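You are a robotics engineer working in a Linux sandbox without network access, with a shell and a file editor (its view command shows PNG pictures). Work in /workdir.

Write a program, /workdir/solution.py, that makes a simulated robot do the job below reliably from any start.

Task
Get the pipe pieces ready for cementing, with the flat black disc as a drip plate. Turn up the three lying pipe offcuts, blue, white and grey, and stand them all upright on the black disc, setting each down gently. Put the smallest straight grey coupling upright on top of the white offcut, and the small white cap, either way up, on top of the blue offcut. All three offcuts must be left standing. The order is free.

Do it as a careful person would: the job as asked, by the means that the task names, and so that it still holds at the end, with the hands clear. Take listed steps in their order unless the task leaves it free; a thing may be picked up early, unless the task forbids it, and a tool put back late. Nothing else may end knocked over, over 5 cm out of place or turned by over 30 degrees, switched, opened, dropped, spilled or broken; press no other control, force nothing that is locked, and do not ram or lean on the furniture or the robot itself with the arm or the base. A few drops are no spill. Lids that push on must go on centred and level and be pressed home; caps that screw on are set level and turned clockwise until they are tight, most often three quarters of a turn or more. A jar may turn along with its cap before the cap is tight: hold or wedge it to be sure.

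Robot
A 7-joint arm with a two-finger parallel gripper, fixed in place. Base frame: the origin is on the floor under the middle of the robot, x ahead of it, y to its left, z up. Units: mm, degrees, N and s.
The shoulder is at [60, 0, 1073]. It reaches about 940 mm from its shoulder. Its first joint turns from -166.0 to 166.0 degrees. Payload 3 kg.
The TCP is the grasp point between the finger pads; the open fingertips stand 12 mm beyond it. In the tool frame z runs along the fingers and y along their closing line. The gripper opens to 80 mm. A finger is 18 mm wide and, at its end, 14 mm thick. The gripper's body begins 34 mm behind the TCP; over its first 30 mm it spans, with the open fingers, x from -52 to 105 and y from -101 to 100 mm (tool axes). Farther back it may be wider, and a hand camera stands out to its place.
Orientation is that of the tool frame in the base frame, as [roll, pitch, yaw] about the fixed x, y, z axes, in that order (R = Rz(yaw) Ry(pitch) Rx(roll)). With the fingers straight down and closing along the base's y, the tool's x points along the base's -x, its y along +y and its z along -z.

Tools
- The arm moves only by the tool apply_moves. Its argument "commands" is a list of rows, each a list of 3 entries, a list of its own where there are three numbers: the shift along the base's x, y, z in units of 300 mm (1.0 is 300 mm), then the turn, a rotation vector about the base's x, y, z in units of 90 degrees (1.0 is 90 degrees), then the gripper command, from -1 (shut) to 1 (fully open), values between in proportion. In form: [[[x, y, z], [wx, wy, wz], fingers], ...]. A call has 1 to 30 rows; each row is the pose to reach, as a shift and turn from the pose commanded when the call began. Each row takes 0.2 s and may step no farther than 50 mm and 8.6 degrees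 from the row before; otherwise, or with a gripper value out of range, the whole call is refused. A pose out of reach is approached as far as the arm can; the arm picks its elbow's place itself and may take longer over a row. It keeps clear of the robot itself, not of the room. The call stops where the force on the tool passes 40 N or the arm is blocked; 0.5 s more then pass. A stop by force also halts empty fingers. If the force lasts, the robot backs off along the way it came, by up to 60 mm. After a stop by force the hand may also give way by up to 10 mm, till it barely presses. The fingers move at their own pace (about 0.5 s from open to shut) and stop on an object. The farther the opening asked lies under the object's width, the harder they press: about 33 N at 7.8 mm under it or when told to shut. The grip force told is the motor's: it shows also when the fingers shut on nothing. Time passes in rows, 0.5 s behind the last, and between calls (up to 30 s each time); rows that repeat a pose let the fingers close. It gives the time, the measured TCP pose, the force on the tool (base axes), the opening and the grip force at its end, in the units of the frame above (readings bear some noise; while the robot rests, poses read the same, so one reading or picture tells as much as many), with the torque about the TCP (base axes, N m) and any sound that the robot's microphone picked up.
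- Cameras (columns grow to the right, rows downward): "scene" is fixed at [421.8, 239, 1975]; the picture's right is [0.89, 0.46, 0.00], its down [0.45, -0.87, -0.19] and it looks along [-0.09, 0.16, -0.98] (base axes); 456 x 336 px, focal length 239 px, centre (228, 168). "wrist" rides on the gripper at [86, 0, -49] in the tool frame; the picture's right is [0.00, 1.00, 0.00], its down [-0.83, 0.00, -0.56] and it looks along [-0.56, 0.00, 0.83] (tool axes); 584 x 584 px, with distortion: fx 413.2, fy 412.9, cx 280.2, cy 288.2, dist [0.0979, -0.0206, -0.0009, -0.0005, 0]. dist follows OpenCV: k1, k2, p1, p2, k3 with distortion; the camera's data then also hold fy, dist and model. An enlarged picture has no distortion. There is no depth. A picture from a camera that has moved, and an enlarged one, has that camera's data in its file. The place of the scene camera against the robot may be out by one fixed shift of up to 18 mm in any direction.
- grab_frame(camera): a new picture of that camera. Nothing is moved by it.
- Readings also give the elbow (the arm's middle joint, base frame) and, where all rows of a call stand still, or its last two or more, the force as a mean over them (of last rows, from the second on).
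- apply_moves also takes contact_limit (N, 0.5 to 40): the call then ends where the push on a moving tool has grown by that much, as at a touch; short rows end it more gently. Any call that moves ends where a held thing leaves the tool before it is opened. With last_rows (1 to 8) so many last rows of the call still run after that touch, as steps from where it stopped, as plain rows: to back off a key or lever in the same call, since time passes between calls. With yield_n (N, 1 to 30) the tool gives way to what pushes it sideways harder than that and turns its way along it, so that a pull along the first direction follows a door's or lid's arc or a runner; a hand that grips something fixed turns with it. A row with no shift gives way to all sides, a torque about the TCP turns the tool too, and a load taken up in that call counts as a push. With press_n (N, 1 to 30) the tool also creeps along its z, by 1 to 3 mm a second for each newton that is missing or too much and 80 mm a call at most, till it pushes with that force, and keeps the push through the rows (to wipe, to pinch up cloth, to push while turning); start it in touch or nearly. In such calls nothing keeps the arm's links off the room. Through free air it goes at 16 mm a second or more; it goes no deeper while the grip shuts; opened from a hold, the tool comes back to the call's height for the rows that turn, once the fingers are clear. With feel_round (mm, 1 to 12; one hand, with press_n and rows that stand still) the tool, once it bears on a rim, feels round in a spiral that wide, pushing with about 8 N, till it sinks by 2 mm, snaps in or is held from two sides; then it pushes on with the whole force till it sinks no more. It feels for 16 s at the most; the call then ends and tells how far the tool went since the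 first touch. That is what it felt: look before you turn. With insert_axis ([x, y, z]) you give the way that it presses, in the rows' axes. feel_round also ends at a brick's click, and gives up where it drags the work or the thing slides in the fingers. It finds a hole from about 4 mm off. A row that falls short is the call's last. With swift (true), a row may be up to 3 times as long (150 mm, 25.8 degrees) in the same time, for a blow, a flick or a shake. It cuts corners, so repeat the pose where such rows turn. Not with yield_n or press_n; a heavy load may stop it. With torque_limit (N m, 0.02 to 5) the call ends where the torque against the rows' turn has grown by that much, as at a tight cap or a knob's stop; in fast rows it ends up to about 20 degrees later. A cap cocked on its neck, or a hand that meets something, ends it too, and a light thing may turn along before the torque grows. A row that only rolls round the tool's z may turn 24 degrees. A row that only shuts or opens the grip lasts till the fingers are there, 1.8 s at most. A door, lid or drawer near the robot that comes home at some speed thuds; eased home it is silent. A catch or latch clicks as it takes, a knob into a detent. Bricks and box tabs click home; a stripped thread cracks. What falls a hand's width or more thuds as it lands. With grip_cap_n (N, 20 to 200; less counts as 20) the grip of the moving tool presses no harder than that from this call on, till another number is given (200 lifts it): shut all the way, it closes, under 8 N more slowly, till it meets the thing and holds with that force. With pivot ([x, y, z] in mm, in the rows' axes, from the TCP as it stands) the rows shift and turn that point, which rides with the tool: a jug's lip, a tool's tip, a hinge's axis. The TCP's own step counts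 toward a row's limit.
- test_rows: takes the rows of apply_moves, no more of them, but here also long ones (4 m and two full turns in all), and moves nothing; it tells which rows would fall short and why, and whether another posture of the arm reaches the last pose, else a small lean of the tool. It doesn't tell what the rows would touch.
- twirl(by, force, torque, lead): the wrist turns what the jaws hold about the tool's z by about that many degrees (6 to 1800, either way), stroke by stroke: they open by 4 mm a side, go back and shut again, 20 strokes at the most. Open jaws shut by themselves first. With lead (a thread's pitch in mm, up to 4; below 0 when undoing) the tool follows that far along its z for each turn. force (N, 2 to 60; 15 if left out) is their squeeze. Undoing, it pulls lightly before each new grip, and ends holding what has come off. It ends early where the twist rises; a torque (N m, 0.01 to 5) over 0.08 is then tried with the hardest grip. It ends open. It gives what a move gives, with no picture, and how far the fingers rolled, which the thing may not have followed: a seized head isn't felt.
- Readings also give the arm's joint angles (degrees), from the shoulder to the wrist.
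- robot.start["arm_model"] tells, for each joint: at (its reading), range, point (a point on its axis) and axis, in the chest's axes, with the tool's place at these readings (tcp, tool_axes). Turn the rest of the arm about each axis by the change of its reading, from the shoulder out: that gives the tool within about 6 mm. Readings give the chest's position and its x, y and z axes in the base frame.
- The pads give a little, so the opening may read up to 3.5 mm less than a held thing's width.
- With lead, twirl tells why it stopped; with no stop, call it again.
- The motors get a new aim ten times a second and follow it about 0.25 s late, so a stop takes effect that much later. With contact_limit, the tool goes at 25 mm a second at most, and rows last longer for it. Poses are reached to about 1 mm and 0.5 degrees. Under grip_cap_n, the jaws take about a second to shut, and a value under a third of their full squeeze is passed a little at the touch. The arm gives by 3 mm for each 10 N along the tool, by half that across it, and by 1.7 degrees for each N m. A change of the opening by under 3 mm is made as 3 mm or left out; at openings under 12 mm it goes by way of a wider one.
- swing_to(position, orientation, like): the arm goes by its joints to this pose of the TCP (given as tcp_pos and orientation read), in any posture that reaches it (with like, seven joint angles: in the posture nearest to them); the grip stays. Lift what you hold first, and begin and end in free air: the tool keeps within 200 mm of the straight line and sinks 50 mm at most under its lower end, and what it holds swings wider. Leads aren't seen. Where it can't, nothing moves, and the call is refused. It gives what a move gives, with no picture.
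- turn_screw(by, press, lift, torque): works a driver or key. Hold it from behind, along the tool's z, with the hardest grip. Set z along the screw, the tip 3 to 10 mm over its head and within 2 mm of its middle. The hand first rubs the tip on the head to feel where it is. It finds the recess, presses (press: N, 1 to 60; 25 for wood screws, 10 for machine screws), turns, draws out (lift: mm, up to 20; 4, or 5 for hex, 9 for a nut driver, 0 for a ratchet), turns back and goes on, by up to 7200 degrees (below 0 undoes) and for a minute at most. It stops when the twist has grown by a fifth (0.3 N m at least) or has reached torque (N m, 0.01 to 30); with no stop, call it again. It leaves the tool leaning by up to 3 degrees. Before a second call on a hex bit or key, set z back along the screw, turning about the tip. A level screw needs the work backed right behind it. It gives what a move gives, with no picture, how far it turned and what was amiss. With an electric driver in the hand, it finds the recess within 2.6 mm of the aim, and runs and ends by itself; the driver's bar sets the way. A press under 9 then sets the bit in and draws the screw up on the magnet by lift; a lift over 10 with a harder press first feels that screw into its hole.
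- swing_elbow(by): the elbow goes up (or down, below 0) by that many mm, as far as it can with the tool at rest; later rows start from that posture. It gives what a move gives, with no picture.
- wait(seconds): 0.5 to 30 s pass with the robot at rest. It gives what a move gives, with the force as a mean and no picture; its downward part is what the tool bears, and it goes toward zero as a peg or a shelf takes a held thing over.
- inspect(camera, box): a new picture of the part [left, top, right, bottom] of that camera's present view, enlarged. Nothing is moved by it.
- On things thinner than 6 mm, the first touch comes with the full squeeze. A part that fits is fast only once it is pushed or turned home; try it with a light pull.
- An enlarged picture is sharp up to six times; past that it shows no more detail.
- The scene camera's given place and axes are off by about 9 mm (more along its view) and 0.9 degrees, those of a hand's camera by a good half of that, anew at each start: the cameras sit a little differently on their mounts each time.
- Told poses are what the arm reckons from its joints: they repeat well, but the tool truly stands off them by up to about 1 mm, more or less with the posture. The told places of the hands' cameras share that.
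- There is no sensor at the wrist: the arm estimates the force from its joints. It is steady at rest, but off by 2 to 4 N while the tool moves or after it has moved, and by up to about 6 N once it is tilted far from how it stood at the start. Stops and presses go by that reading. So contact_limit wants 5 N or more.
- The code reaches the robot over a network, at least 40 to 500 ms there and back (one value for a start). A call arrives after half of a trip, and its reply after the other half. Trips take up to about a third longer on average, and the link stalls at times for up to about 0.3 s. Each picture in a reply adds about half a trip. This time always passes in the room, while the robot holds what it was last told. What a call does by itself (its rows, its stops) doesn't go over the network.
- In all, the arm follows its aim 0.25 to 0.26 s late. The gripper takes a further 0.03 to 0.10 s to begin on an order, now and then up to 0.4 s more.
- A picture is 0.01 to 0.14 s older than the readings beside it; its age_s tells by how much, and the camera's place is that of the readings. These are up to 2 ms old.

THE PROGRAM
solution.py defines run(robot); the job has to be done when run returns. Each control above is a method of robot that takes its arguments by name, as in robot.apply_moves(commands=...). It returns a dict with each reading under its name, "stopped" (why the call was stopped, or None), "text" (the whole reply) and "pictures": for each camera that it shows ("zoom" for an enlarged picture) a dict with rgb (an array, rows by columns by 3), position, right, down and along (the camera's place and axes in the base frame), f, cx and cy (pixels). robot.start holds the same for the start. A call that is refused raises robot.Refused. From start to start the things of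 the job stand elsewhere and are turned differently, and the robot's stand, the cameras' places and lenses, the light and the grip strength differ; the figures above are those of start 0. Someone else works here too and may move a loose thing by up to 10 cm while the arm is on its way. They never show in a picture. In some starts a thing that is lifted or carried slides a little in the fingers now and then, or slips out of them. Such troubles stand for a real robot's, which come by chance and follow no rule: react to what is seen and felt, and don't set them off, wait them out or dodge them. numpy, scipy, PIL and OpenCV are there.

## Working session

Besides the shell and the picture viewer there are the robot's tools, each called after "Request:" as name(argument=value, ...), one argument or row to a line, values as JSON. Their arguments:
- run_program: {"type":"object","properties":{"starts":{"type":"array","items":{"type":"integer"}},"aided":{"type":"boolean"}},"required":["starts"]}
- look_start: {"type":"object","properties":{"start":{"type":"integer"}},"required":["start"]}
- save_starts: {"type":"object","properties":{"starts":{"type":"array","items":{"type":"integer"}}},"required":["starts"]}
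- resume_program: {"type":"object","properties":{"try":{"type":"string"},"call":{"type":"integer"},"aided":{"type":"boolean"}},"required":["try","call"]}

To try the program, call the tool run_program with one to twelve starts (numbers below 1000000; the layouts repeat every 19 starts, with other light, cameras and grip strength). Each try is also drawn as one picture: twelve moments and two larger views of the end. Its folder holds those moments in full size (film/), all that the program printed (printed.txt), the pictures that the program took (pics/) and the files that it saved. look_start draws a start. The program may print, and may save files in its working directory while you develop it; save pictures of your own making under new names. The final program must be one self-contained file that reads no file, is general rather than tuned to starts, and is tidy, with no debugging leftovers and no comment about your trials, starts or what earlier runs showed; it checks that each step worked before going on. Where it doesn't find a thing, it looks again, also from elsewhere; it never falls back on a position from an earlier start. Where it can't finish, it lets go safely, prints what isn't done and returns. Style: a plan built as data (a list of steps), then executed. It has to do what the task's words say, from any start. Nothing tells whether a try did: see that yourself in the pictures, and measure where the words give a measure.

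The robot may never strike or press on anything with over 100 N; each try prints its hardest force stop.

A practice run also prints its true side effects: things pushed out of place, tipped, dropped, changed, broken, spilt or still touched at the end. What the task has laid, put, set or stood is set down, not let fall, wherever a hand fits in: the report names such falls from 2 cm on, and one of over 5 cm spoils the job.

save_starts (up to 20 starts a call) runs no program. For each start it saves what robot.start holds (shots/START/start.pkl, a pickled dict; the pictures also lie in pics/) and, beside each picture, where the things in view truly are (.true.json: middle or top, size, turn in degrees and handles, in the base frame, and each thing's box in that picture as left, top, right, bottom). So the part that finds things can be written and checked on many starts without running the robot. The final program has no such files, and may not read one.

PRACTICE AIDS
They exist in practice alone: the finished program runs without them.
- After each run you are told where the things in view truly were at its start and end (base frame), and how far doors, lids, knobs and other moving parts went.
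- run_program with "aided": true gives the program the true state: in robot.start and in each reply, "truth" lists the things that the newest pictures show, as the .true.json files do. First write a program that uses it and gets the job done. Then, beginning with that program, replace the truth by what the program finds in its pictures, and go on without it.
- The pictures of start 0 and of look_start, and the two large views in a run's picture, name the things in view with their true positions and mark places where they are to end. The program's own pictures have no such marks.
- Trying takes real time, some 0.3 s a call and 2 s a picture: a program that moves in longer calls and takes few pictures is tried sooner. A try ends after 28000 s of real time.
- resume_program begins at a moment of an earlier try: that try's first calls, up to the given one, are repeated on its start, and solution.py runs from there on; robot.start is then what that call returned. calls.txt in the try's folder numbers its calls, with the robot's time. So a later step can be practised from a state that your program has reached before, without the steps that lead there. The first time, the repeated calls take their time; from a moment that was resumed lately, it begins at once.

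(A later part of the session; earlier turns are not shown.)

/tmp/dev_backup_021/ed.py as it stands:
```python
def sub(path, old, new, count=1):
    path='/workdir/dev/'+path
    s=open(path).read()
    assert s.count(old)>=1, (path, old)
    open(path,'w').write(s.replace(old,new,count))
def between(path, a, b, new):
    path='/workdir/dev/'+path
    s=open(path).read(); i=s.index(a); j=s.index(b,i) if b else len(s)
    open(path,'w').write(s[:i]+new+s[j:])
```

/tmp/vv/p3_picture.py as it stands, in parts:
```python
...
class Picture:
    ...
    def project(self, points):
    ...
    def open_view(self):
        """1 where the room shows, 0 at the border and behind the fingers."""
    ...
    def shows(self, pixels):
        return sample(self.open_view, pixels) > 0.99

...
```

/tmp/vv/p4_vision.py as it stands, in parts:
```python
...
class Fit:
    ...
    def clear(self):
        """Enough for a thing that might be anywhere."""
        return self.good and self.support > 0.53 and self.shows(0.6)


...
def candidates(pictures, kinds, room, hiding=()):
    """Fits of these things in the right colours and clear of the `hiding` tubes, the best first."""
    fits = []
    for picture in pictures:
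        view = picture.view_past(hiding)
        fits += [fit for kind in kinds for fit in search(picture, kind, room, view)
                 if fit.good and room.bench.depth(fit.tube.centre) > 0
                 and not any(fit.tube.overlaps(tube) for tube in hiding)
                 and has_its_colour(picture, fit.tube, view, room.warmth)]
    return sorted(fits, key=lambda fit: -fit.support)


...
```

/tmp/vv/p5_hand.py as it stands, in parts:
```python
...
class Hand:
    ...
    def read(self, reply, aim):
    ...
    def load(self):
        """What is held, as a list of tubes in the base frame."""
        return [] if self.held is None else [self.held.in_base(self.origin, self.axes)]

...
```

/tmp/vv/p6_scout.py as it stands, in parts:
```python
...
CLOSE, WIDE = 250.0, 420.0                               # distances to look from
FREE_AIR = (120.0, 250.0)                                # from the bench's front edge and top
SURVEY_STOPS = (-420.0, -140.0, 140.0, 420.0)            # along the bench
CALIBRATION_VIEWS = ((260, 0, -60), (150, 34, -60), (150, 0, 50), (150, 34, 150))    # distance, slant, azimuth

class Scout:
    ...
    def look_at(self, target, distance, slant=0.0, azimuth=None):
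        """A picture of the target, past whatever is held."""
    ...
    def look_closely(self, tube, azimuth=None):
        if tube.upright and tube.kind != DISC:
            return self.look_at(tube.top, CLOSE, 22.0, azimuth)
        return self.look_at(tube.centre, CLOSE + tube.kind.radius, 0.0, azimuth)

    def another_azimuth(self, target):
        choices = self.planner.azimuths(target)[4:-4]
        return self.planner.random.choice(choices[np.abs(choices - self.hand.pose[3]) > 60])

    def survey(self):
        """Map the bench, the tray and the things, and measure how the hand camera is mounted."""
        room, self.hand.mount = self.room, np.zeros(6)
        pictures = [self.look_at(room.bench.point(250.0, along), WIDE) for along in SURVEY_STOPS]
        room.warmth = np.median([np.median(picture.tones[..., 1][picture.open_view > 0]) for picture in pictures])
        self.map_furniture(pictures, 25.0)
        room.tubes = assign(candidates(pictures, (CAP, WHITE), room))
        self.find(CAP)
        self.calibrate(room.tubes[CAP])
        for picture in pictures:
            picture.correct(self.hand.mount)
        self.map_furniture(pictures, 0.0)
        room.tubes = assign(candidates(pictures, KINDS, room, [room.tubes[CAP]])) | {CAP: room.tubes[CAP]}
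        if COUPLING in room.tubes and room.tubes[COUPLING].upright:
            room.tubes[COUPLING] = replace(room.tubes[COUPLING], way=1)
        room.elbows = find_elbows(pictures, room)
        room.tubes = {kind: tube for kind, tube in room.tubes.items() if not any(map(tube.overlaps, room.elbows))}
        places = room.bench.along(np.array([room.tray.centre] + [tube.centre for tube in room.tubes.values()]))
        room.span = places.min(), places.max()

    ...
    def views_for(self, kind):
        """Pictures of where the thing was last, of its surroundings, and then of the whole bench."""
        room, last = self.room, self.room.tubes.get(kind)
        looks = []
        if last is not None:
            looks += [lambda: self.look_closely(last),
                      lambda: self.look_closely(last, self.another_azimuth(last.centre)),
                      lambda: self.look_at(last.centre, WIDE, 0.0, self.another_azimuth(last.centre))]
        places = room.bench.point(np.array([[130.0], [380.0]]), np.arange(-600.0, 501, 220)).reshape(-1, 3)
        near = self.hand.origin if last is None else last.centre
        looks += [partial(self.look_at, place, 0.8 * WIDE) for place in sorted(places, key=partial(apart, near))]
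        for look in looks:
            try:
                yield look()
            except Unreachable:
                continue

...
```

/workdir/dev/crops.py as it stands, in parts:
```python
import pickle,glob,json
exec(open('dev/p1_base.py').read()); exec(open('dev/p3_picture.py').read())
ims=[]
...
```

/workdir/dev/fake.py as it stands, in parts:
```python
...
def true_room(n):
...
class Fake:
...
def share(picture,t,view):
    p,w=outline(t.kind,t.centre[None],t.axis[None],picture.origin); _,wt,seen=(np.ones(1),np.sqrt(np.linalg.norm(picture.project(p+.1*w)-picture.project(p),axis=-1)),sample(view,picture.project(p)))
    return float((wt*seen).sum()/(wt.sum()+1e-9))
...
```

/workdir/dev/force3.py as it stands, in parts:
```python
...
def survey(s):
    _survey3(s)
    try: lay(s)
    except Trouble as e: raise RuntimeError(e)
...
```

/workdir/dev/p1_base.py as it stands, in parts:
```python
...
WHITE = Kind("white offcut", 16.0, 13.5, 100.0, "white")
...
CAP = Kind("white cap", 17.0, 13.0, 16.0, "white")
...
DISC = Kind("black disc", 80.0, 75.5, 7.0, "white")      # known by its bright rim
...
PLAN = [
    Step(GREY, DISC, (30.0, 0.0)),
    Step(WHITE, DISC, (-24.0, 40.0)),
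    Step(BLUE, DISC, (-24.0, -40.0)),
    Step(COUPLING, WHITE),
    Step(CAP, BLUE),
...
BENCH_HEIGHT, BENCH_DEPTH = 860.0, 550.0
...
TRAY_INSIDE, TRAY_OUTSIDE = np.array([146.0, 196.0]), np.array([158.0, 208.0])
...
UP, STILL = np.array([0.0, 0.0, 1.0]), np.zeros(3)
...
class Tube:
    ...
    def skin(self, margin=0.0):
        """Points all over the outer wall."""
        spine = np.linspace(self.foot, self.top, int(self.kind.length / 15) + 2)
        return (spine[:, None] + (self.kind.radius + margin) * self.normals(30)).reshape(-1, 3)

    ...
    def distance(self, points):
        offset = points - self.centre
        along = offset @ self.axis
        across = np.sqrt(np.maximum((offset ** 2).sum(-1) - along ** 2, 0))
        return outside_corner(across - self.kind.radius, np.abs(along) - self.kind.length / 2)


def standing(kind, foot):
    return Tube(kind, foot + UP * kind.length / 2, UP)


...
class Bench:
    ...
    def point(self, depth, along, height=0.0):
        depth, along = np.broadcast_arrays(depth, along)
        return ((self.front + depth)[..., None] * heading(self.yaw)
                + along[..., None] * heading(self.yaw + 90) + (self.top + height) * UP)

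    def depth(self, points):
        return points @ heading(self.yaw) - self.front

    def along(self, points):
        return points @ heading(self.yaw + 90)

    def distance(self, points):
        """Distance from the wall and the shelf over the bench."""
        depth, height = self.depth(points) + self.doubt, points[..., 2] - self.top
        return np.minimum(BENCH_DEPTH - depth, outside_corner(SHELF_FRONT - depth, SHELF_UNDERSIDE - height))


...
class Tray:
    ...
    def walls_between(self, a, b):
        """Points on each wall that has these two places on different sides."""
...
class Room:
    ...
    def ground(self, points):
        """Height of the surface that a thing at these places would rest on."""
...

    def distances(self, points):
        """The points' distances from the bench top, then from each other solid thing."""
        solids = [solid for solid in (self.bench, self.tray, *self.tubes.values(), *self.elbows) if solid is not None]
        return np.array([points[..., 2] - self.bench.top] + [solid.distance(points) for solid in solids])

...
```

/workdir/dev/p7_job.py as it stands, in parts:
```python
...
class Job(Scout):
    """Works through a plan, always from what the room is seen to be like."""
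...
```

```bash
cd /workdir; for s in 410 411 413 414; do echo == $s; awk '/LAID/{p=1} p' runs/035_start$s/moves.txt | grep -E "LAID|TRUTH|TROUBLE|GRIP \(|RAKE|WAY|let_go" | grep -v "moved white" | sed 's/smallest //; s/depth=[^,]*, //; s/array//' | cut -c1-130 | uniq | head -34; done; echo; grep -nE "SOLVE|TRUTH|TROUBLE|MOUNT|> .*survey|SIGHT" runs/035_start411/moves.txt | head -44 | cut -c1-170
```

```text
== 410
LAID [ 79. 649. 887.] [ 0.75 -0.03  0.67]
  WAY 0 [ 1.   -0.06  0.  ] {'tilt': 92, 'yaw': 87.0}
  GRIP (Grip(lean=42, opening=46.0, askew=False), ([389., 304., 877.,  45., -48.,   0.]))
  WAY 0 [ 1.   -0.05  0.  ] {'tilt': 92, 'yaw': 87.0}
  WAY 0 [ 1.   -0.04  0.  ] {'tilt': 92, 'yaw': 87.0}
  GRIP (Grip(lean=-75, opening=42.0, askew=True), ([ 93., 644., 880., 177.,  15.,   0.]))
> 214.6 let_go
  WAY 0 [ 1.   -0.04  0.  ] {'tilt': 92, 'yaw': 87.0}
  WAY 0 [ 1.   -0.06  0.  ] {'tilt': 92, 'yaw': 87.0}
  GRIP (Grip(lean=-60, opening=42.0, askew=False), ([415., 298., 877., 177.,  30.,   0.]))
  WAY 0 [ 1.   -0.05  0.  ] {'tilt': 92, 'yaw': 87.0}
  WAY 0 [0. 0. 1.] {'tilt': 0, 'yaw': -34.0}
  WAY 1 [0. 0. 1.] {'tilt': 0, 'yaw': -34.0}
  GRIP (Grip(lean=-38, opening=42.0, askew=False), ([407., 297., 888.,  56., -38.,   0.]))
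  WAY 1 [0. 0. 1.] {'tilt': 2, 'yaw': -120.0}
== 411
LAID [624. 391. 888.] [ 0.24 -0.7   0.67]
  WAY 0 [ 0.45 -0.89  0.  ] {'tilt': 88, 'yaw': 26.0}
  GRIP (Grip(lean=42, opening=46.0, askew=False), ([ 540., -110.,  877.,    0.,  -48.,    0.]))
  WAY 0 [ 0.45 -0.89  0.  ] {'tilt': 88, 'yaw': 26.0}
  RAKE [626. 379. 906. -78. -20.   0.] [-34. -53.   0.] (True, 0.0)
  TRUTH moved coupling [627.0, 374.0, 879.0] -> [626.0, 382.0, 879.0] 88
  TROUBLE the coupling met something as it was drawn
  WAY 0 [ 0.49 -0.87  0.  ] {'tilt': 92, 'yaw': 29.0}
  RAKE [626. 387. 906. -75. -20.   0.] [-32. -54.   0.] (True, 0.0)
  TRUTH moved coupling [626.0, 381.0, 879.0] -> [623.0, 373.0, 879.0] 92
  WAY 0 [-0.48  0.88  0.  ] {'tilt': 92, 'yaw': 29.0}
  RAKE [619. 375. 910. -92. -30. -20.] [ -2. -63.   0.] (True, 0.0)
  TRUTH moved coupling [623.0, 372.0, 879.0] -> [621.0, 312.0, 879.0] 92
  WAY 0 [-0.5   0.87  0.  ] {'tilt': 92, 'yaw': 29.0}
  GRIP (Grip(lean=90, opening=50.0, askew=True), ([621., 312., 878.,  52.,   0.,   0.]))
  WAY 0 [-0.49  0.87  0.  ] {'tilt': 92, 'yaw': 29.0}
> 599.5 let_go
  WAY 0 [-0.49  0.87  0.  ] {'tilt': 92, 'yaw': 29.0}
  WAY 0 [-0.51  0.86  0.  ] {'tilt': 92, 'yaw': 29.0}
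  GRIP (Grip(lean=-60, opening=42.0, askew=False), ([ 549., -138.,  877.,  120.,   30.,    0.]))
  WAY 0 [0. 0. 1.] {'tilt': 0, 'yaw': 149.0}
  WAY 1 [0. 0. 1.] {'tilt': 0, 'yaw': 149.0}
  GRIP (Grip(lean=-38, opening=42.0, askew=False), ([ 543., -133.,  888.,  -30.,  -38.,    0.]))
  WAY 1 [0. 0. 1.] {'tilt': 2, 'yaw': 98.0}
== 413
LAID [ 17. 767. 888.] [ 0.66 -0.33  0.67]
  WAY 0 [ 0.9  -0.44  0.  ] {'tilt': 92, 'yaw': 64.0}
  GRIP (Grip(lean=42, opening=46.0, askew=False), ([318., 375., 877.,  45., -48.,   0.]))
  TROUBLE the white offcut is no longer in the fingers
  GRIP (Grip(lean=42, opening=46.0, askew=False), ([315., 380., 877.,  47., -48.,   0.]))
  TROUBLE the white offcut is no longer in the fingers
  GRIP (Grip(lean=42, opening=46.0, askew=False), ([597., 278., 877., 194., -48.,   0.]))
  TROUBLE the white offcut is no longer in the fingers
  GRIP (Grip(lean=42, opening=46.0, askew=False), ([597., 278., 877., 195., -48.,   0.]))
  WAY 0 [ 0.9  -0.44  0.  ] {'tilt': 92, 'yaw': 64.0}
  RAKE [ 37. 786. 901. -26. -30.   0.] [-13. -26.   0.] (False, 0.0)
  TRUTH moved coupling [21.0, 759.0, 879.0] -> [7.0, 745.0, 879.0] 92
  WAY 0 [-0.69  0.73  0.  ] {'tilt': 92, 'yaw': 42.0}
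  RAKE [  4. 742. 910. -32. -30. -20.] [44. 10.  0.] (True, 0.0)
  WAY 0 [-0.68  0.74  0.  ] {'tilt': 92, 'yaw': 43.0}
  RAKE [ 53. 759. 906. 283. -20.  -0.] [44. 10.  0.] (True, 80.0)
  TRUTH moved coupling [8.0, 745.0, 879.0] -> [35.0, 760.0, 879.0] 87
  WAY 0 [-0.46  0.89  0.  ] {'tilt': 92, 'yaw': 41.0}
  RAKE [ 78. 733. 898.  57.   0.   8.] [ 38. -24.   0.] (True, 80.0)
  WAY 0 [-0.43  0.9   0.  ] {'tilt': 92, 'yaw': 41.0}
  RAKE [ 78. 731. 898.  55.   0.   8.] [ 37. -26.   0.] (True, 80.0)
  TRUTH moved coupling [38.0, 758.0, 879.0] -> [63.0, 732.0, 878.0] 91
  WAY 0 [-0.46  0.89  0.  ] {'tilt': 91, 'yaw': -153.0}
  WAY 0 [-0.47  0.88  0.  ] {'tilt': 91, 'yaw': -153.0}
  WAY -1 [-0.47  0.88  0.  ] {'tilt': 91, 'yaw': -153.0}
  GRIP (Grip(lean=90, opening=42.0, askew=True), ([ 64., 732., 878.,  97.,   0.,   0.]))
  TRUTH moved coupling [63.0, 732.0, 878.0] -> [64.0, 737.0, 878.0] 89
> 623.4 let_go
  TROUBLE the coupling is no longer in the fingers
  TRUTH moved coupling [537.0, 446.0, 875.0] -> [563.0, 423.0, 875.0] 92
  WAY 0 [0.66 0.75 0.  ] {'tilt': 92, 'yaw': 170.0}
  WAY -1 [0.67 0.74 0.  ] {'tilt': 92, 'yaw': 170.0}
  GRIP (Grip(lean=90, opening=42.0, askew=False), ([556., 418., 874., 228.,   0.,   0.]))
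  WAY 1 [0. 0. 1.] {'tilt': 2, 'yaw': -59.0}
== 414
LAID [630. 327. 887.] [ 0.16 -0.72  0.67]
  WAY 0 [ 0.19 -0.98  0.  ] {'tilt': 92, 'yaw': 11.0}
  GRIP (Grip(lean=42, opening=46.0, askew=False), ([ 590., -160.,  877.,    0.,  -48.,    0.]))
  WAY 0 [ 0.18 -0.98  0.  ] {'tilt': 92, 'yaw': 11.0}
  WAY 0 [ 0.17 -0.99  0.  ] {'tilt': 92, 'yaw': 11.0}
  RAKE [644. 320. 901. -80. -20.  -0.] [29.  5.  0.] (False, 80.0)
  TRUTH moved coupling [626.0, 318.0, 879.0] -> [653.0, 327.0, 879.0] 92
  WAY 0 [-0.14  0.99  0.  ] {'tilt': 92, 'yaw': 7.0}
  TROUBLE the coupling has moved
  WAY 0 [-0.14  0.99  0.  ] {'tilt': 92, 'yaw': 7.0}
  RAKE [650. 333. 906. -82. -20.   0.] [  6. -45.   0.] (True, 0.0)
  WAY 0 [-0.12  0.99  0.  ] {'tilt': 92, 'yaw': 7.0}
  RAKE [685. 347. 901. -98. -30.   0.] [-23. -17.   0.] (False, 0.0)
  TRUTH moved coupling [653.0, 325.0, 879.0] -> [644.0, 312.0, 879.0] 92
  WAY 0 [-0.57  0.82  0.  ] {'tilt': 92, 'yaw': 30.0}
  RAKE [642. 346. 901. -85. -20.   0.] [  3. -29.   0.] (False, 0.0)
  TRUTH moved coupling [644.0, 312.0, 879.0] -> [644.0, 289.0, 879.0] 92
  WAY 0 [-0.45  0.89  0.  ] {'tilt': 92, 'yaw': 24.0}
  GRIP (Grip(lean=-75, opening=42.0, askew=True), ([644., 289., 880., 101.,  15.,   0.]))
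> 435.7 let_go
  WAY 0 [-0.23  0.97  0.  ] {'tilt': 92, 'yaw': 9.0}
  WAY 0 [-0.16  0.99  0.  ] {'tilt': 92, 'yaw': 9.0}
  GRIP (Grip(lean=38, opening=37.0, askew=False), ([ 731., -191.,  877.,  -81.,  -52.,    0.]))
  WAY 0 [0. 0. 1.] {'tilt': 0, 'yaw': -137.0}
  WAY 1 [0. 0. 1.] {'tilt': 0, 'yaw': -137.0}
  GRIP (Grip(lean=-38, opening=42.0, askew=False), ([ 641., -181.,  888.,  -32.,  -38.,    0.]))
  WAY 1 [0. 0. 1.] {'tilt': 2, 'yaw': 35.0}

1:> 0 survey
11:> 22.2 survey/find white cap
26:  SIGHT white cap strict no s=0.36 e=0.13 sh=1.00 col=None shift=[-6.1 16.9  0. ] err [308.6 611.6   8.1] tilt 90/0
29:  SIGHT white cap strict no s=0.36 e=0.13 sh=1.00 col=None shift=[-4.8 16.9  0. ] err [309.9 611.6   8.1] tilt 90/0
32:  SIGHT white cap strict unseen s=0.00 e=0.00 sh=0.00 col=None shift=[ 1.4 -2.3  0. ] err [316.1 592.3   8.1] tilt 90/0
36:  SIGHT white cap strict unseen s=0.00 e=0.00 sh=0.00 col=None shift=[ 1.4 -2.3  0. ] err [316.1 592.3   8.1] tilt 90/0
39:  SIGHT white cap strict unseen s=0.00 e=0.00 sh=0.00 col=None shift=[ 1.4 -2.3  0. ] err [316.1 592.3   8.1] tilt 90/0
43:  SIGHT white cap strict unseen s=0.00 e=0.00 sh=0.00 col=None shift=[ 1.4 -2.3  0. ] err [316.1 592.3   8.1] tilt 90/0
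46:  SIGHT white cap strict unseen s=0.00 e=0.00 sh=0.00 col=None shift=[ 1.4 -2.3  0. ] err [316.1 592.3   8.1] tilt 90/0
49:  SIGHT white cap strict unseen s=0.00 e=0.00 sh=0.00 col=None shift=[ 1.4 -2.3  0. ] err [316.1 592.3   8.1] tilt 90/0
52:  SIGHT white cap strict unseen s=0.00 e=0.00 sh=0.00 col=None shift=[ 1.4 -2.3  0. ] err [316.1 592.3   8.1] tilt 90/0
55:  SIGHT white cap strict unseen s=0.00 e=0.00 sh=0.00 col=None shift=[ 1.4 -2.3  0. ] err [316.1 592.3   8.1] tilt 90/0
56:  TROUBLE the white cap was not found
57:  TROUBLE the white cap was not found
59:> 107.9 survey
71:> 131.4 survey/find white cap
79:  SIGHT white cap strict YES s=0.54 e=0.40 sh=1.00 col=True shift=[-15.6  -3.5   0. ] err [301.4 474.4   8.1] tilt 90/0
80:> 150.0 survey/calibrate
88:  SOLVE [ -0.02   9.43 -13.01  -0.17  -0.    -0.  ] [726.3 488.8 875.1] 1.63
94:  SOLVE [ 9.510e+00  3.160e+00 -2.235e+01 -1.900e-01 -4.000e-02 -2.000e-02] [720.4 499.1 874.4] 3.09
95:  TROUBLE the views for the camera's calibration disagree
96:  TROUBLE the views for the camera's calibration disagree
98:> 181.6 survey
113:> 213.6 survey/find white cap
116:  SIGHT white cap strict YES s=0.73 e=0.60 sh=1.00 col=True shift=[-0.8  2.   0. ] err [-0.6  1.   0. ] tilt 0/0
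117:> 224.1 survey/calibrate
121:  SOLVE [-0.    0.01 -1.13 -0.   -0.    0.  ] [425.7  18.  867.9] 0.14
126:  SOLVE [-0.24 -0.68 -1.93 -0.02  0.1  -0.  ] [425.6  18.6 867.9] 0.53
132:  SOLVE [-0.62 -1.47 -1.61 -0.09  0.23 -0.01] [425.6  19.1 868.1] 0.65
135:  SOLVE [-0.61 -1.28 -1.48 -0.07  0.2  -0.  ] [425.5  19.  868.1] 0.84
136:  MOUNT [-0.61 -1.28 -1.48 -0.07  0.2  -0.  ]
144:  SIGHT smallest coupling strict YES s=0.68 e=0.61 sh=1.00 col=True shift=[0.3 0.2 0. ] err [ 0.1  0.4 -0.5] tilt 0/0
150:  SIGHT smallest coupling loose YES s=0.67 e=0.57 sh=1.00 col=True shift=[-0.1  0.5  0. ] err [ 0.   1.  -0.5] tilt 0/0
163:  TRUTH moved smallest coupling [624.0, 390.0, 888.0] -> [627.0, 374.0, 879.0] 88
173:  SIGHT smallest coupling strict YES s=0.58 e=0.56 sh=1.00 col=True shift=[  2.2 -16.1   0. ] err [-0.3  0.5 -1.7] tilt 90/88
178:  SIGHT white offcut strict YES s=0.80 e=0.77 sh=1.00 col=True shift=[0.2 0.8 0. ] err [ 0.5 -0.2  0.2] tilt 90/90
188:  SIGHT white offcut loose YES s=0.76 e=0.69 sh=1.00 col=True shift=[-0.7 -0.   0. ] err [-0.3 -0.3  0.2] tilt 90/90
201:  SIGHT black disc loose YES s=0.75 e=0.75 sh=0.26 col=True shift=[0.7 3.7 0. ] err [0.6 3.3 0.5] tilt 0/0
211:  SIGHT white offcut strict YES s=0.65 e=0.56 sh=1.00 col=True shift=[0.1 0.2 0. ] err [0.5 3.  0. ] tilt 0/178
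218:  SIGHT smallest coupling strict YES s=0.58 e=0.55 sh=1.00 col=True shift=[-0.2  0.1  0. ] err [-0.5  0.7 -1.7] tilt 90/88
223:  SIGHT smallest coupling loose YES s=0.48 e=0.45 sh=0.95 col=True shift=[0.6 0.6 0. ] err [ 0.   1.3 -1.7] tilt 90/88
227:  SIGHT smallest coupling loose YES s=0.48 e=0.43 sh=0.94 col=True shift=[0.6 1.  0. ] err [ 0.6  2.3 -1.7] tilt 90/88
231:  SIGHT smallest coupling loose YES s=0.53 e=0.47 sh=1.00 col=True shift=[ 0.3 -0.1  0. ] err [ 0.9  2.3 -1.7] tilt 90/88
235:  SIGHT smallest coupling loose YES s=0.52 e=0.51 sh=0.81 col=True shift=[-2.1 -0.1  0. ] err [-1.2  2.2 -1.7] tilt 90/88
```

```bash
cd /workdir; cat dev/see.py dev/lib.py | head -60; sed -n 1,58p runs/035_start411/moves.txt | grep -v SIGHT | cut -c1-120 | head -60; python dev/see.py 035_start411:0,1,2,3,4,5,6,7
```

```text
# see.py RUN:idx[,idx] ... [-z]  : pictures with the fitted outlines (zoomed on the last fit with -z)
exec(open('/workdir/dev/lib.py').read())
zoom='-z' in sys.argv; plain='-p' in sys.argv; ims=[]
for a in sys.argv[1:]:
    if a[0]=='-': continue
    run,idx=a.split(':'); L=load('runs/'+run)
    for i in map(int,idx.split(',')):
        l=L[i]; p=l['pic']; p.correct(l['mount']); T=[Tube(KINDS_BY_NAME[n],c,x) for n,c,x in l['sights']]
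        im=draw(p,[] if plain else T,2 if zoom else 1)
        if zoom and T:
            u,v=np.clip(p.project(T[0].centre)*2,0,1168).astype(int); im=np.pad(im,((250,250),(250,250),(0,0)))[v:v+500,u:u+500].copy()
        im=cv2.resize(im,(400,400),interpolation=cv2.INTER_AREA); cv2.putText(im,f"{run[-7:]} {i} {l['tag'][-24:]}",(5,18),0,0.55,(0,255,255),1); ims.append(im)
sheet(ims,4,400)
import pickle,glob,time,sys
for f in sorted(glob.glob('/workdir/dev/p[1-4]_*.py')): exec(open(f).read())
KINDS_BY_NAME={k.name:k for k in (GREY,WHITE,BLUE,CAP,COUPLING,MIDDLE_COUPLING,LARGE_COUPLING,DISC)}
def true_tube(kind,t):
    c=np.array(t['centre'],float)
    if t['tilt']<45 or t['tilt']>135: return Tube(kind,c,UP)
    return Tube(kind,c,heading(np.array(t['yaw']+90.0)))
def load(run):
    L=pickle.load(open(run+'/log.pkl','rb'))
    for l in L:
        ax=Rotation.from_euler('xyz',l['last']['orientation'],degrees=True).as_matrix()
        l['pic']=Picture(l['data'],(np.array(l['last']['tcp_pos']),ax,l['last']['grip_width']))
    return L
def draw(pic,tubes,scale=1):
    im=cv2.resize(pic.data['rgb'][...,::-1].copy(),None,fx=scale,fy=scale,interpolation=cv2.INTER_CUBIC)
    for t in tubes:
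        p,w=outline(t.kind,t.centre[None],t.axis[None],pic.origin)
        for a,b in zip(p[0],w[0]):
            if np.linalg.norm(b)>0:
                u,v=((pic.project(np.array([a-.25*b,a+.25*b]))+.5)*scale-.5)
                cv2.line(im,tuple((u*16).astype(int)),tuple((v*16).astype(int)),(0,255,0),1,cv2.LINE_AA,4)
    return im
def sheet(ims,n=4,size=400,name='pics/sheet.png'):
    ims=[cv2.resize(i,(size,size),interpolation=cv2.INTER_AREA) for i in ims]
    while len(ims)%n: ims.append(np.zeros_like(ims[0]))
    cv2.imwrite(name,np.vstack([np.hstack(ims[i:i+n]) for i in range(0,len(ims),n)]))
np.set_printoptions(precision=2,suppress=True,linewidth=170)
Z=np.zeros(3)
def calibrated(run):
    L=load(run); S=[]
    for l in L:
        if l['tag']!='calib': continue
        p=l['pic']; t=true_tube(CAP,l['truth'][CAP.name])
        f=fit_tube(p,t,[(16*a,Z) for a in np.eye(3)],p.open_view).tube
        S.append((p,(f.centre-p.origin)@p.axes))
    m,c,e=solve_mount(S,868.)
    for l in L: l['pic'].correct(m)
    return L
def truths(l): return {k:true_tube(k,l['truth'][n]) for n,k in KINDS_BY_NAME.items() if n in l['truth']}
> 0 survey
     5.9 22 [519.2, -477.4, 1179.8] [179.9, -9.9, -175.0] [-0.6, 2.2, -0.4] 79.9 [-18, 30, -39, 66, 10, 95, -58]  
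     7.3 swing_elbow [518.6, -477.5, 1179.8] [-180.0, -9.9, -175.0] [0.0, 0.9, 0.9] 79.9 [-25, 28, -27, 66, 4, 95, -55] 
  PIC 0 survey
     11.8 10 [542.3, -210.3, 1179.8] [-179.9, -9.9, -168.6] [-0.2, -2.2, 0.7] 79.9 [-5, -1, -17, 102, -6, 87, -32]  
  PIC 1 survey
     16.4 10 [563.8, 75.2, 1179.7] [180.0, -10.2, -171.3] [-0.4, -0.8, 0.6] 79.9 [9, -3, 0, 104, 0, 89, 0]  
  PIC 2 survey
     21.0 10 [587.7, 342.0, 1179.6] [-179.8, -10.0, -164.5] [-1.0, -0.4, -0.7] 79.9 [23, 21, 11, 73, -1, 96, 19]  
  PIC 3 survey
> 22.2 survey/find white cap
     30.1 7 [571.9, 286.4, 1106.6] [-180.0, -34.0, -150.8] [0.7, 0.9, 0.2] 79.9 [22, 32, 12, 66, -4, 116, 3]  
  PIC 4 survey/find white cap
     34.8 8 [532.7, 481.3, 1111.5] [179.8, -22.0, -149.7] [0.6, 0.6, 0.7] 79.9 [38, 50, 15, 36, -4, 117, 18]  
  PIC 5 survey/find white cap
     39.3 4 [496.6, 509.8, 1127.5] [179.8, -22.0, -149.7] [1.8, -0.8, -0.2] 79.9 [42, 50, 15, 33, -3, 119, 22]  
     42.9 14 [641.1, 271.1, 1222.7] [-179.8, -20.1, -77.9] [-1.4, -1.2, 0.8] 79.9 [20, 22, 16, 68, -25, 98, -69]  
     45.6 10 [695.4, 341.6, 1118.8] [179.7, -47.9, -40.3] [-0.2, -2.7, 1.5] 79.9 [27, 26, 15, 85, -58, 72, -80]  
     46.9 3 [708.2, 324.6, 1090.1] [-179.6, -48.0, -40.4] [1.2, -0.6, 0.9] 79.9 [23, 27, 16, 88, -60, 68, -77]  
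  PIC 6 survey/find white cap
     51.5 8 [700.8, 524.4, 1089.2] [179.8, -47.8, -26.6] [-0.6, -2.0, 0.7] 79.9 [41, 54, 18, 45, -63, 78, -91]  
  PIC 7 survey/find white cap
     56.6 9 [697.7, 604.8, 1054.3] [179.9, -34.1, 12.4] [-1.9, -1.4, 0.0] 79.9 [35, 62, 31, 39, -52, 60, -131]  
     58.2 swing_elbow [697.7, 604.8, 1054.4] [179.9, -34.1, 12.3] [-1.6, -1.3, 0.0] 79.9 [35, 62, 31, 39, -52, 60, -130]
  PIC 8 survey/find white cap
     61.5 3 [698.6, 605.5, 1054.5] [179.9, -34.1, 11.8] [-1.1, 0.5, -0.6] 79.9 [36, 63, 30, 36, -52, 61, -131]  
  PIC 9 survey/find white cap
     68.1 19 [539.4, 47.2, 1110.7] [-179.7, -22.0, 5.6] [-1.6, 0.4, 0.4] 79.9 [-13, -24, 18, 144, 13, 38, -189]  
  PIC 10 survey/find white cap
     73.0 9 [689.4, 84.7, 1089.7] [-179.9, -48.0, -26.9] [-1.6, -0.3, 0.0] 79.9 [-58, 8, 70, 122, -74, 35, -87]  
     74.1 swing_elbow [689.2, 85.0, 1089.8] [-179.9, -48.0, -26.8] [-1.1, -0.5, 0.0] 79.9 [-58, 8, 70, 122, -74, 35, -88
  PIC 11 survey/find white cap
     79.5 11 [533.2, -177.9, 1111.0] [179.7, -22.2, -20.3] [0.1, 0.2, 0.4] 79.9 [-32, -19, 12, 140, 6, 37, -185]  
  PIC 12 survey/find white cap
     84.3 8 [701.2, -110.1, 1089.4] [-179.9, -47.9, -44.1] [-0.4, -1.4, 0.9] 79.9 [-46, 7, 39, 119, -70, 32, -90]  
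     85.3 swing_elbow [701.0, -110.1, 1089.3] [-179.8, -47.7, -44.3] [-0.4, -1.9, 0.1] 79.9 [-46, 7, 39, 119, -69, 32, -
  PIC 13 survey/find white cap
     90.8 12 [485.6, -365.6, 1106.9] [-179.7, -34.3, -40.8] [1.1, -0.7, 1.0] 79.9 [-41, -12, 1, 139, 1, 18, -181]  
  PIC 14 survey/find white cap
     95.6 8 [696.7, -330.0, 1090.0] [179.5, -48.0, -44.1] [-0.9, -1.0, 0.8] 79.9 [-34, 15, 4, 110, -58, 14, -114]  
  PIC 15 survey/find white cap
     101.2 12 [486.8, -579.5, 1107.4] [-180.0, -33.9, -53.6] [2.0, -0.8, -0.8] 79.9 [-70, 15, 18, 106, -10, 25, -174]  
  PIC 16 survey/find white cap
     106.6 8 [686.1, -554.8, 1089.9] [-179.7, -47.8, -41.8] [-0.3, -1.0, 0.9] 79.9 [-54, 36, 15, 84, -22, 14, -165]  
  PIC 17 survey/find white cap
  TROUBLE the white cap was not found
  TROUBLE the white cap was not found
> 107.9 recover
```

```bash
cd /workdir; python dev/see.py 035_start411:0,1,2,3,4,5,10,12; python - <<'EOF'
import pickle
L=pickle.load(open('/workdir/runs/035_start411/log.pkl','rb'))
for i in (0,4,18,22,25,29,35,40): print(i,L[i]['tag'],L[i]['room']['bench'],L[i]['room']['tray'],L[i]['room']['warmth'])
EOF
```

```text
0 survey {'yaw': np.float64(-4.5), 'front': np.float64(400.0), 'top': 860.0, 'doubt': 60.0} None 0.0
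4 survey/find white cap {'yaw': np.float64(-1.4999999999999947), 'front': np.float64(398.0), 'top': 860.0, 'doubt': 35.0} {'centre': array([622.6341863 , 219.85531071, 860.        ]), 'yaw': np.float64(3.0316564835525863), 'doubt': 12.5} 0.5181763
18 survey {'yaw': np.float64(-1.4999999999999947), 'front': np.float64(398.0), 'top': 860.0, 'doubt': 35.0} {'centre': array([622.6341863 , 219.85531071, 860.        ]), 'yaw': np.float64(3.0316564835525863), 'doubt': 12.5} 0.5181763
22 survey/find white cap {'yaw': np.float64(0.10000000000000941), 'front': np.float64(390.0), 'top': 860.0, 'doubt': 35.0} {'centre': array([619.22571406, 220.80891864, 860.        ]), 'yaw': np.float64(3.16422888042712), 'doubt': 12.5} 0.57806265
25 survey/calibrate {'yaw': np.float64(0.10000000000000941), 'front': np.float64(390.0), 'top': 860.0, 'doubt': 35.0} {'centre': array([619.22571406, 220.80891864, 860.        ]), 'yaw': np.float64(3.16422888042712), 'doubt': 12.5} 0.57806265
29 survey {'yaw': np.float64(0.10000000000000941), 'front': np.float64(390.0), 'top': 860.0, 'doubt': 35.0} {'centre': array([619.22571406, 220.80891864, 860.        ]), 'yaw': np.float64(3.16422888042712), 'doubt': 12.5} 0.57806265
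35 survey/calibrate {'yaw': np.float64(0.7000000000000126), 'front': np.float64(388.0), 'top': 860.0, 'doubt': 35.0} {'centre': array([619.64836085, 220.74236234, 860.        ]), 'yaw': np.float64(3.0475651295556436), 'doubt': 12.5} 0.58393705
40 pick white offcut {'yaw': np.float64(0.7000000000000153), 'front': np.float64(388.0), 'top': 860.0, 'doubt': 10.0} {'centre': array([619.09097101, 219.55653331, 860.        ]), 'yaw': np.float64(3.074050603895325), 'doubt': 0.0} 0.58393705
```

View /workdir/pics/sheet.png

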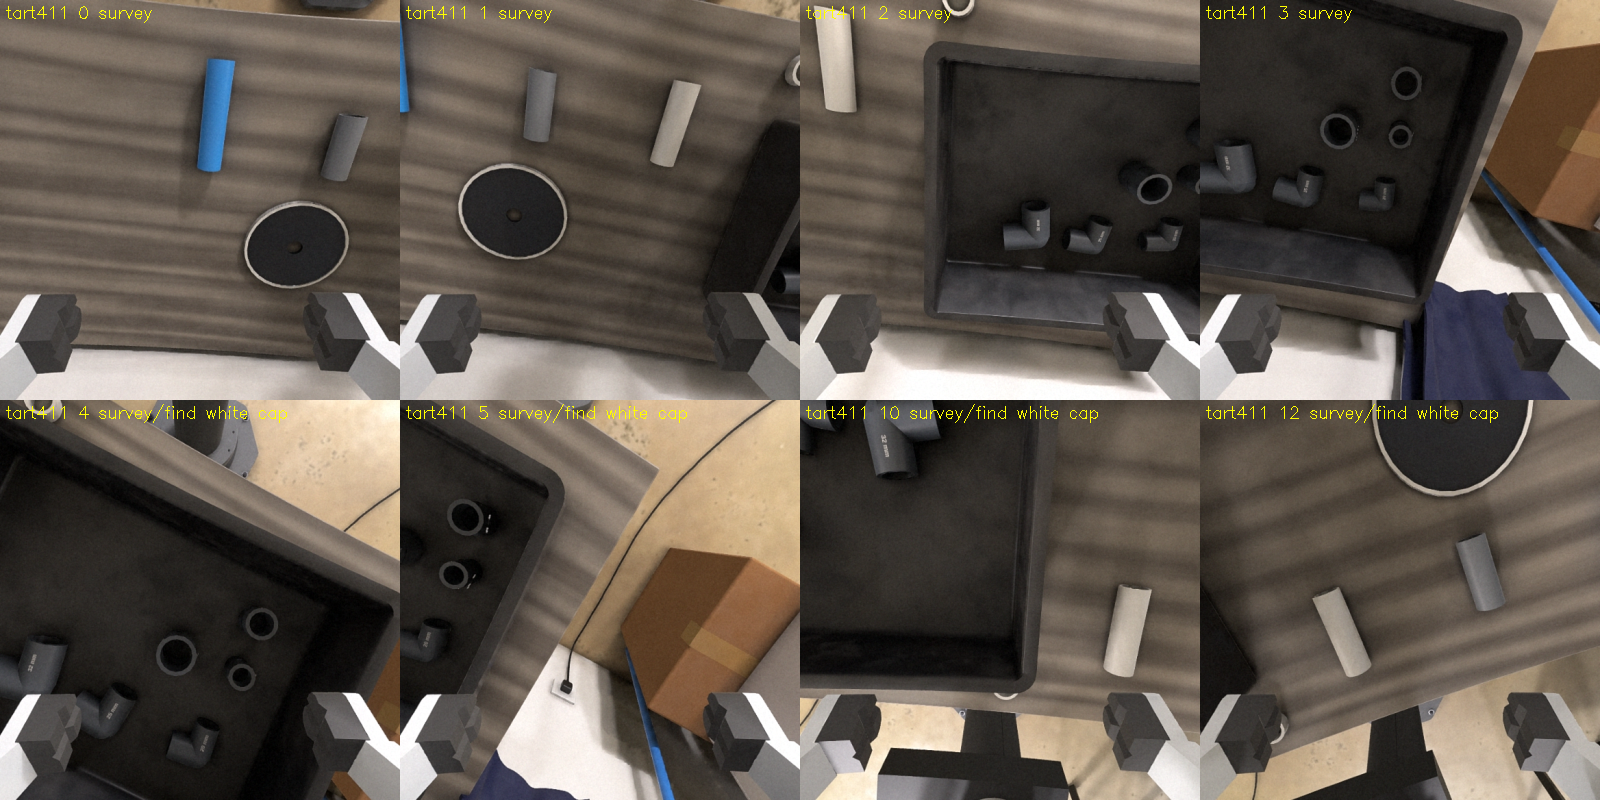

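```bash
cd /workdir; cat dev/t_cover.py | head -30; python dev/see.py 035_start411:22,23,24,25 -z; python - <<'EOF'
import sys; sys.argv=['x']
exec(open('/workdir/dev/fake.py').read().split("if __name__")[0])
for n in range(19):
    r=true_room(n); b=r.bench
    print(n,b.yaw,round(b.front),'cap',np.round([b.depth(r.tubes[CAP].centre),b.along(r.tubes[CAP].centre)]),'disc',np.round([b.depth(r.tubes[DISC].centre),b.along(r.tubes[DISC].centre)]),'tray',np.round([b.depth(r.tray.centre),b.along(r.tray.centre)]))
EOF
```

```text
import sys; sys.argv=sys.argv[:1]+sys.argv[1:]
src=open('/workdir/dev/t_tray.py').read().split("if __name__")[0]; exec(src)
for n in map(int,sys.argv[1:]):
    job,loc=make(n); room=job.room
    c=room.tubes[DISC].top
    for k,off in ((GREY,(30,0)),(WHITE,(-24,40)),(BLUE,(-24,-40))): room.tubes[k]=standing(k,c+off[0]*heading(room.bench.yaw)+off[1]*heading(room.bench.yaw+90))
    print('start',n,'front',round(room.bench.front),'span',np.round(room.span),'disc',round(room.bench.depth(c)),round(room.bench.along(c)))
    for d in np.arange(110.,340,45):
        row=f'{d:4.0f} '
        for a in np.arange(*room.span,80):
            foot=room.bench.point(d,a); free=job.free_around(foot[None]+3*UP,COUPLING)[0]
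            if free<45: row+='     .    '; continue
            t=room.tubes[COUPLING]=standing(COUPLING,foot)
            poses=job.planner.viewpoints(t.centre,150.,48.,room.bench.yaw,hand_shape(80))
            eyes=poses[:,:3]+tool_axes(poses)@CAMERA_PLACE
            ns=unit(eyes-t.centre)@t.normals(8).T>0.45; cov=ns.any(0).sum()*8; k=0
            while ns.any():
                g=ns.sum(1); i=ranked(np.where(g>0,np.linspace(0,8,len(g))-g,np.inf))[0]; ns[:,ns[i]]=False; k+=1
            row+=f' {cov:3d}/{k}({min(free,199):3.0f})'[:11].ljust(10)
        print(row,flush=True)
0 45.0 436 cap [  88. -395.] disc [ 339. -214.] tray [234. 220.]
1 45.0 436 cap [215. -81.] disc [341. -95.] tray [234. 271.]
2 0.0 386 cap [  50. -166.] disc [ 458. -178.] tray [234. 220.]
3 45.0 386 cap [ 100. -193.] disc [ 400. -477.] tray [234. 220.]
4 45.0 386 cap [ 116. -344.] disc [ 435. -136.] tray [234. 270.]
5 45.0 386 cap [ 115. -359.] disc [ 383. -316.] tray [234. 220.]
6 45.0 386 cap [  36. -315.] disc [ 314. -279.] tray [234. 169.]
7 0.0 436 cap [ 142. -355.] disc [ 478. -189.] tray [234. 220.]
8 45.0 436 cap [  41. -301.] disc [ 287. -442.] tray [234. 170.]
9 45.0 386 cap [ 277. -150.] disc [ 290. -462.] tray [234. 220.]
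10 45.0 336 cap [111. -49.] disc [ 438. -444.] tray [234. 220.]
11 45.0 336 cap [ 118. -315.] disc [ 304. -252.] tray [234. 270.]
12 0.0 386 cap [39. 19.] disc [ 298. -300.] tray [234. 220.]
13 45.0 386 cap [ 219. -298.] disc [ 359. -379.] tray [234. 169.]
14 45.0 336 cap [ 239. -115.] disc [ 427. -308.] tray [234. 370.]
15 0.0 436 cap [ 214. -327.] disc [ 382. -453.] tray [234. 170.]
16 45.0 336 cap [  28. -406.] disc [ 382. -299.] tray [234. 170.]
17 45.0 436 cap [ 245. -152.] disc [ 320. -330.] tray [234. 170.]
18 45.0 336 cap [ 184. -366.] disc [ 396. -223.] tray [234. 220.]
```

View /workdir/pics/sheet.png

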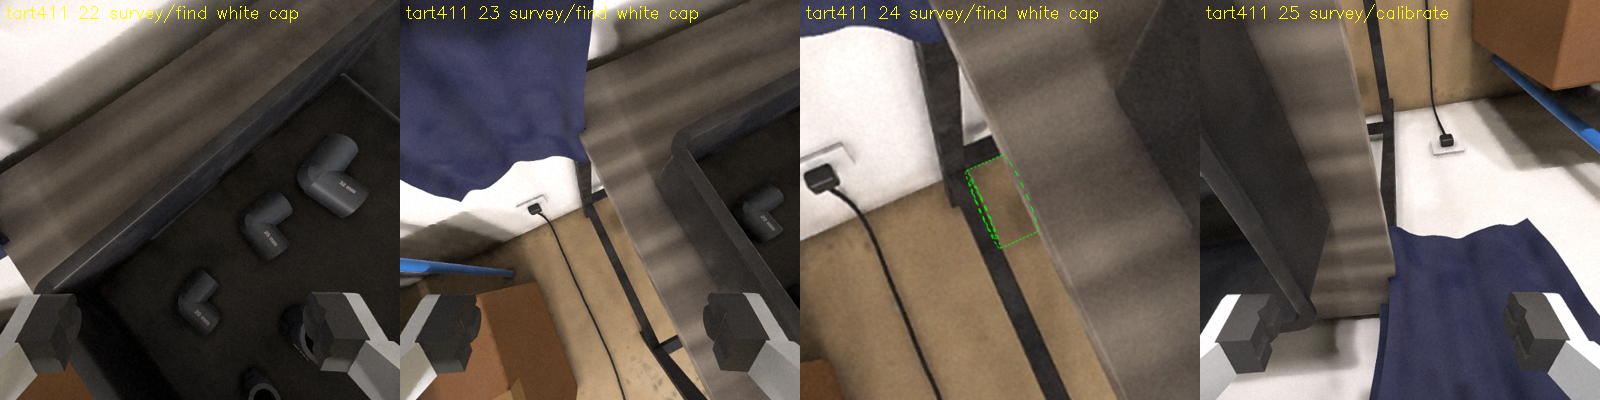

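```bash
cd /workdir; cat > dev/t_views.py <<'EOF'
"""Which bench places show (cap, share>0.6) in the survey / the wide search: python dev/t_views.py layouts"""
import sys; A=list(map(int,sys.argv[1:])); sys.argv=sys.argv[:1]
exec(open('/workdir/dev/fake.py').read().split("if __name__")[0])
def cover(pics,r):
    rows=[]
    t0=r.bench.along(r.tray.centre)
    for d in (18,40,65,100,160,240,320,400,460,520):
        row=''
        for a in np.arange(t0+240,t0-900,-30):
            c=r.bench.point(float(d),a); c[2]=r.ground(c); t=standing(CAP,c)
            if r.tray.distance(t.skin()+UP).min()<0: row+=' '; continue
            n=0
            for p in pics:
                if not p.shows(p.project(t.centre[None]))[0] or np.linalg.norm(t.centre-p.origin)>600: continue
                view=p.open_view.copy()
                for wall in r.tray.walls_between(p.origin,t.centre): p.cover(view,wall)
                n+=share(p,t,view)>0.85
            row+=str(min(n,9)) if n else '.'
        rows.append(row)
    return rows
for n in A:
    F=Fake(n); F.movee=None; job=Job(F,PLAN); pics=[]; inner=job.look_at
    def look(*a,**k): p=inner(*a,**k); pics.append(p); return p
    job.look_at=look
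    def stop(*a): raise KeyError
    keep=job.map_furniture; job.map_furniture=stop
    try: job.survey()
    except KeyError: pass
    job.map_furniture=keep; a=cover(pics,F.room); k=len(pics); job.survey(); pics.clear()
    job.look_closely(job.room.tubes[WHITE],job.another_azimuth(job.room.tubes[WHITE].centre)); pics.clear()
    del job.room.tubes[CAP]; list(job.views_for(CAP)); b=cover(pics,F.room)
    print('layout',n,'views',k,len(pics),sorted(F.hits),'max along past tray',round(max(F.room.bench.along(p.hand[0]-F.room.tray.centre) for p in pics)))
    for x,y in zip(a,b): print('  ',x,'|',y)
EOF
python dev/t_views.py 12 14 8
```

```text
layout 12 views 4 12 [] max along past tray 322
   ..................................1... | 22222211222221122222222222222122222111
   111121111111112221111111112111111111.. | 11.......11111122222232222222322222111
   1           122222111122222111111111.. | 1           ...11222232222222322222211
   1  11           11111122222211111111.. | 1  12           1222211222223222222221
   1  222222111211 112111222222111111111. | 1  122222222222 1222211222221122222221
   1  22222221121  1121122222222111111111 | 2  23222234422  1443222334322233443222
   1 222222221211  1122122222222111111111 | 2 113323322233  1323333332333432233332
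   1..             111122222221111111111. | 1..             1222222332222223222222
   ...............1111111112211111111111. | 11111111211111122222222222222222222221
   1111111.........111111112211111111.... | 11222222122222222322211122221112222111
layout 14 views 4 12 [] max along past tray 185
   ....11111.....11....111111....111111.. | 11111222221112222111222211122222221222
   ................1..1122111...1221111.. | ...........111222211222221222222223222
   .           ....1112222111112222111111 | .           ...11112222221222222223222
   .  111          1222222212222222211111 | .  111          1122222222112222232222
   1  112222222221 2222222222222222221111 | .  122222223311 1122222222212222211222
   1  11112222222  2222222222222222222111 | 1  22223432222  2222234442223443222334
   1 111111222222  1222222111122222111111 | . 222332332113  1122422233344333332322
   ...             1122222111112222111111 | ...             1122232222223222222232
   ...............11112221111112221111111 | ......11111112222222222222212222222222
   ..111...1112111111..11111111.11111111. | 11111112222222332211122222111222211122
layout 8 views 4 12 [] max along past tray 350
   1...............111....11.11111....... | 1111.122222112222222122222122222211111
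   1..............11111..1111111111...... | 11........1112222222322222222222221111
   1           ....111111112211111111.... | 1           ...11223222222232222222111
   1  222          11111112221111111111.. | 1  112          1123222222232222222211
   1  222222222211 111112222221111111111. | 1  112122221111 1121112222222222222111
   .  22222112221  113222222222111111111. | 1  22222342222  2222233443223344422222
   . 222222111221  1111222222111111111111 | 1 222122223321  1233233233334422333333
   ...             111112222111111111111. | 1..             1122222222222222222211
   1111211111....111111112221111111111... | 111111.1111111222222112222222222222111
   1....1111111..1111111..11....1111..... | 22222211222222233221112222111222221111
```

View /workdir/start0/pics/000_scene.png

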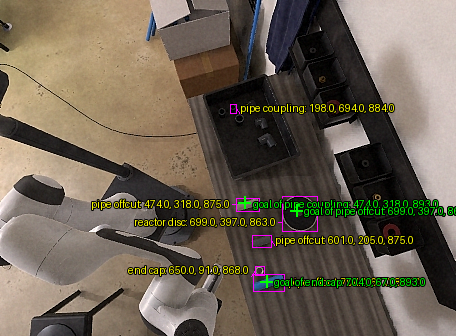

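```bash
cd /workdir; cat > /tmp/e2.py <<'EOF'
import sys; sys.path.insert(0,'/workdir/dev')
from ed import *
sub('p6_scout.py','''SURVEY_STOPS = (-420.0, -140.0, 140.0, 420.0)            # along the bench
''','''SURVEY_STOPS = ((260, -420), (70, -280), (260, -140), (50, 0), (260, 140), (30, 280), (260, 420))    # depth, along
''')
sub('p6_scout.py','''        pictures = [self.look_at(room.bench.point(250.0, along), WIDE) for along in SURVEY_STOPS]
''','''        pictures = [self.look_at(room.bench.point(*stop), WIDE) for stop in SURVEY_STOPS]
''')
between('p6_scout.py','        places = room.bench.point(np.array([[130.0]','        for look in looks','''        alongs = room.bench.along(room.tray.centre) + np.arange(-850.0, 151, 200)
        places = room.bench.point(np.array([[20.0], [210.0], [400.0]]), alongs).reshape(-1, 3)
        near = self.hand.origin if last is None else last.centre
        looks += [partial(self.look_at, place, 0.8 * WIDE, 0.0, room.bench.yaw)
                  for place in sorted(places, key=partial(apart, near))]
''')
sub('p1_base.py','''    def distances(self, points):
''','''    def on_bench(self, point):
        """Whether a place is over the bench, which ends just to the left of the tray."""
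        return (0 < self.bench.depth(point) < BENCH_DEPTH - 8
                and self.bench.along(point - self.tray.centre) < TRAY_OUTSIDE[1] + 25)

    def distances(self, points):
''')
sub('p4_vision.py','if fit.good and room.bench.depth(fit.tube.centre) > 0','if fit.good and room.on_bench(fit.tube.centre)')
EOF
python /tmp/e2.py; python dev/t_views.py 12 14 8 7
```

```text
layout 12 views 7 18 [] max along past tray 156
   111111222222222122222222111111111..... | 11122232222222223233222223322222223332
   122222222233334343333322111112222111.. | 11122222222223334344443334433333443332
   1           334344333334333222222211.. | 2           22224344443344444433444432
   1  12           33333344333222222211.. | 2  12           2444443344443433344322
   1  333333233222 334333333333222211111. | 1  333333333341 2333433333343433344332
   1  33333332342  2232233333333221111111 | 1  33344323343  3334433434443333445442
   1 122222222211  1122233333333211111111 | . 222344432333  2234432233443224444332
   1..             111122222221121111111. | ...             2344443334433322332232
   1..............1111111112211111111111. | ...............22222223333332233332222
   1111111........11111111122211111111... | 111111.........22222223222222211222222
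layout 14 views 7 18 [] max along past tray 160
   ...1222221122223222243233322222122222. | 11122322222222223222222222222222222221
   ...11111111222222222433333222322222221 | 11122222222333334334443344444334443332
   .           22223334444333333333222221 | 2           22223444444344444334444432
   .  111          2355444333333343322222 | 2  122          2444443344443223444322
   1  223333333332 3443444433323333332222 | 1  333433333341 2333433333343333444332
   1  12233333332  3443333444443333333221 | 1  33333333343  3334433333443433443332
   1 111111222222  2333333111322222322111 | 1 222444443343  2234432234443223444322
   ...             1122222111122222111111 | 1..             2334433334444333443332
   ..........111..11112222111111222111111 | 11111111111....12224443322222332223222
   ..111...11121111111.11111111..111..111 | 111111111111...22222223222223322222211
layout 8 views 7 18 [] max along past tray 160
   2232222333331222233331111122221....... | 11122222222222223222222222243323333332
   22332222222222223333321112222211...... | 11122222222223344333443333444323333332
   2           222233333222222222111..... | 2           22224444443434444323334332
   1  .11          2333332332222221111... | 2  122          3444443344444344444322
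   1  223443334433 2333344333332222211111 | 1  333443333331 2333433223433444443332
   1  12333453333  23343333333222111111.. | 1  33344323343  3334434433343322345442
   1 111332212222  2113222233321111111111 | 1 222344433333  3234432244443234444433
   1..             111112222222111111111. | ...             3333443223443212323333
   11..............1111112222111111111... | ...............22223333222222222222222
   1...111..111121...11111211..11111..... | 111111.........22222222112222211222222
layout 7 views 7 18 [] max along past tray 159
   111111122222222122222222111111111..... | 11122222222222223222222222243323223332
   221111122233334343333222111112222111.. | 11122222222223344333443333444322323332
   1           334343333334333222222111.. | 2           22224444443334444323333332
   1  12           333333443332222222111. | 2  12           3444443344444344444222
   1  333333233222 334333333333222222111. | 1  333333333342 2333433333433334443333
   1  33333332232  2232333333333211111111 | 1  33344323343  3334433333333333333341
   1 222222221211  1122233333333221111111 | . 222344433333  3234433344443244444422
   1..             121122122222221111111. | ...             3333443234444321233333
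   ...............112111111221111111111.. | ...............12223222322233322222222
   11111111.......11111111122111111111... | 111111.........22222222222222211222221
```

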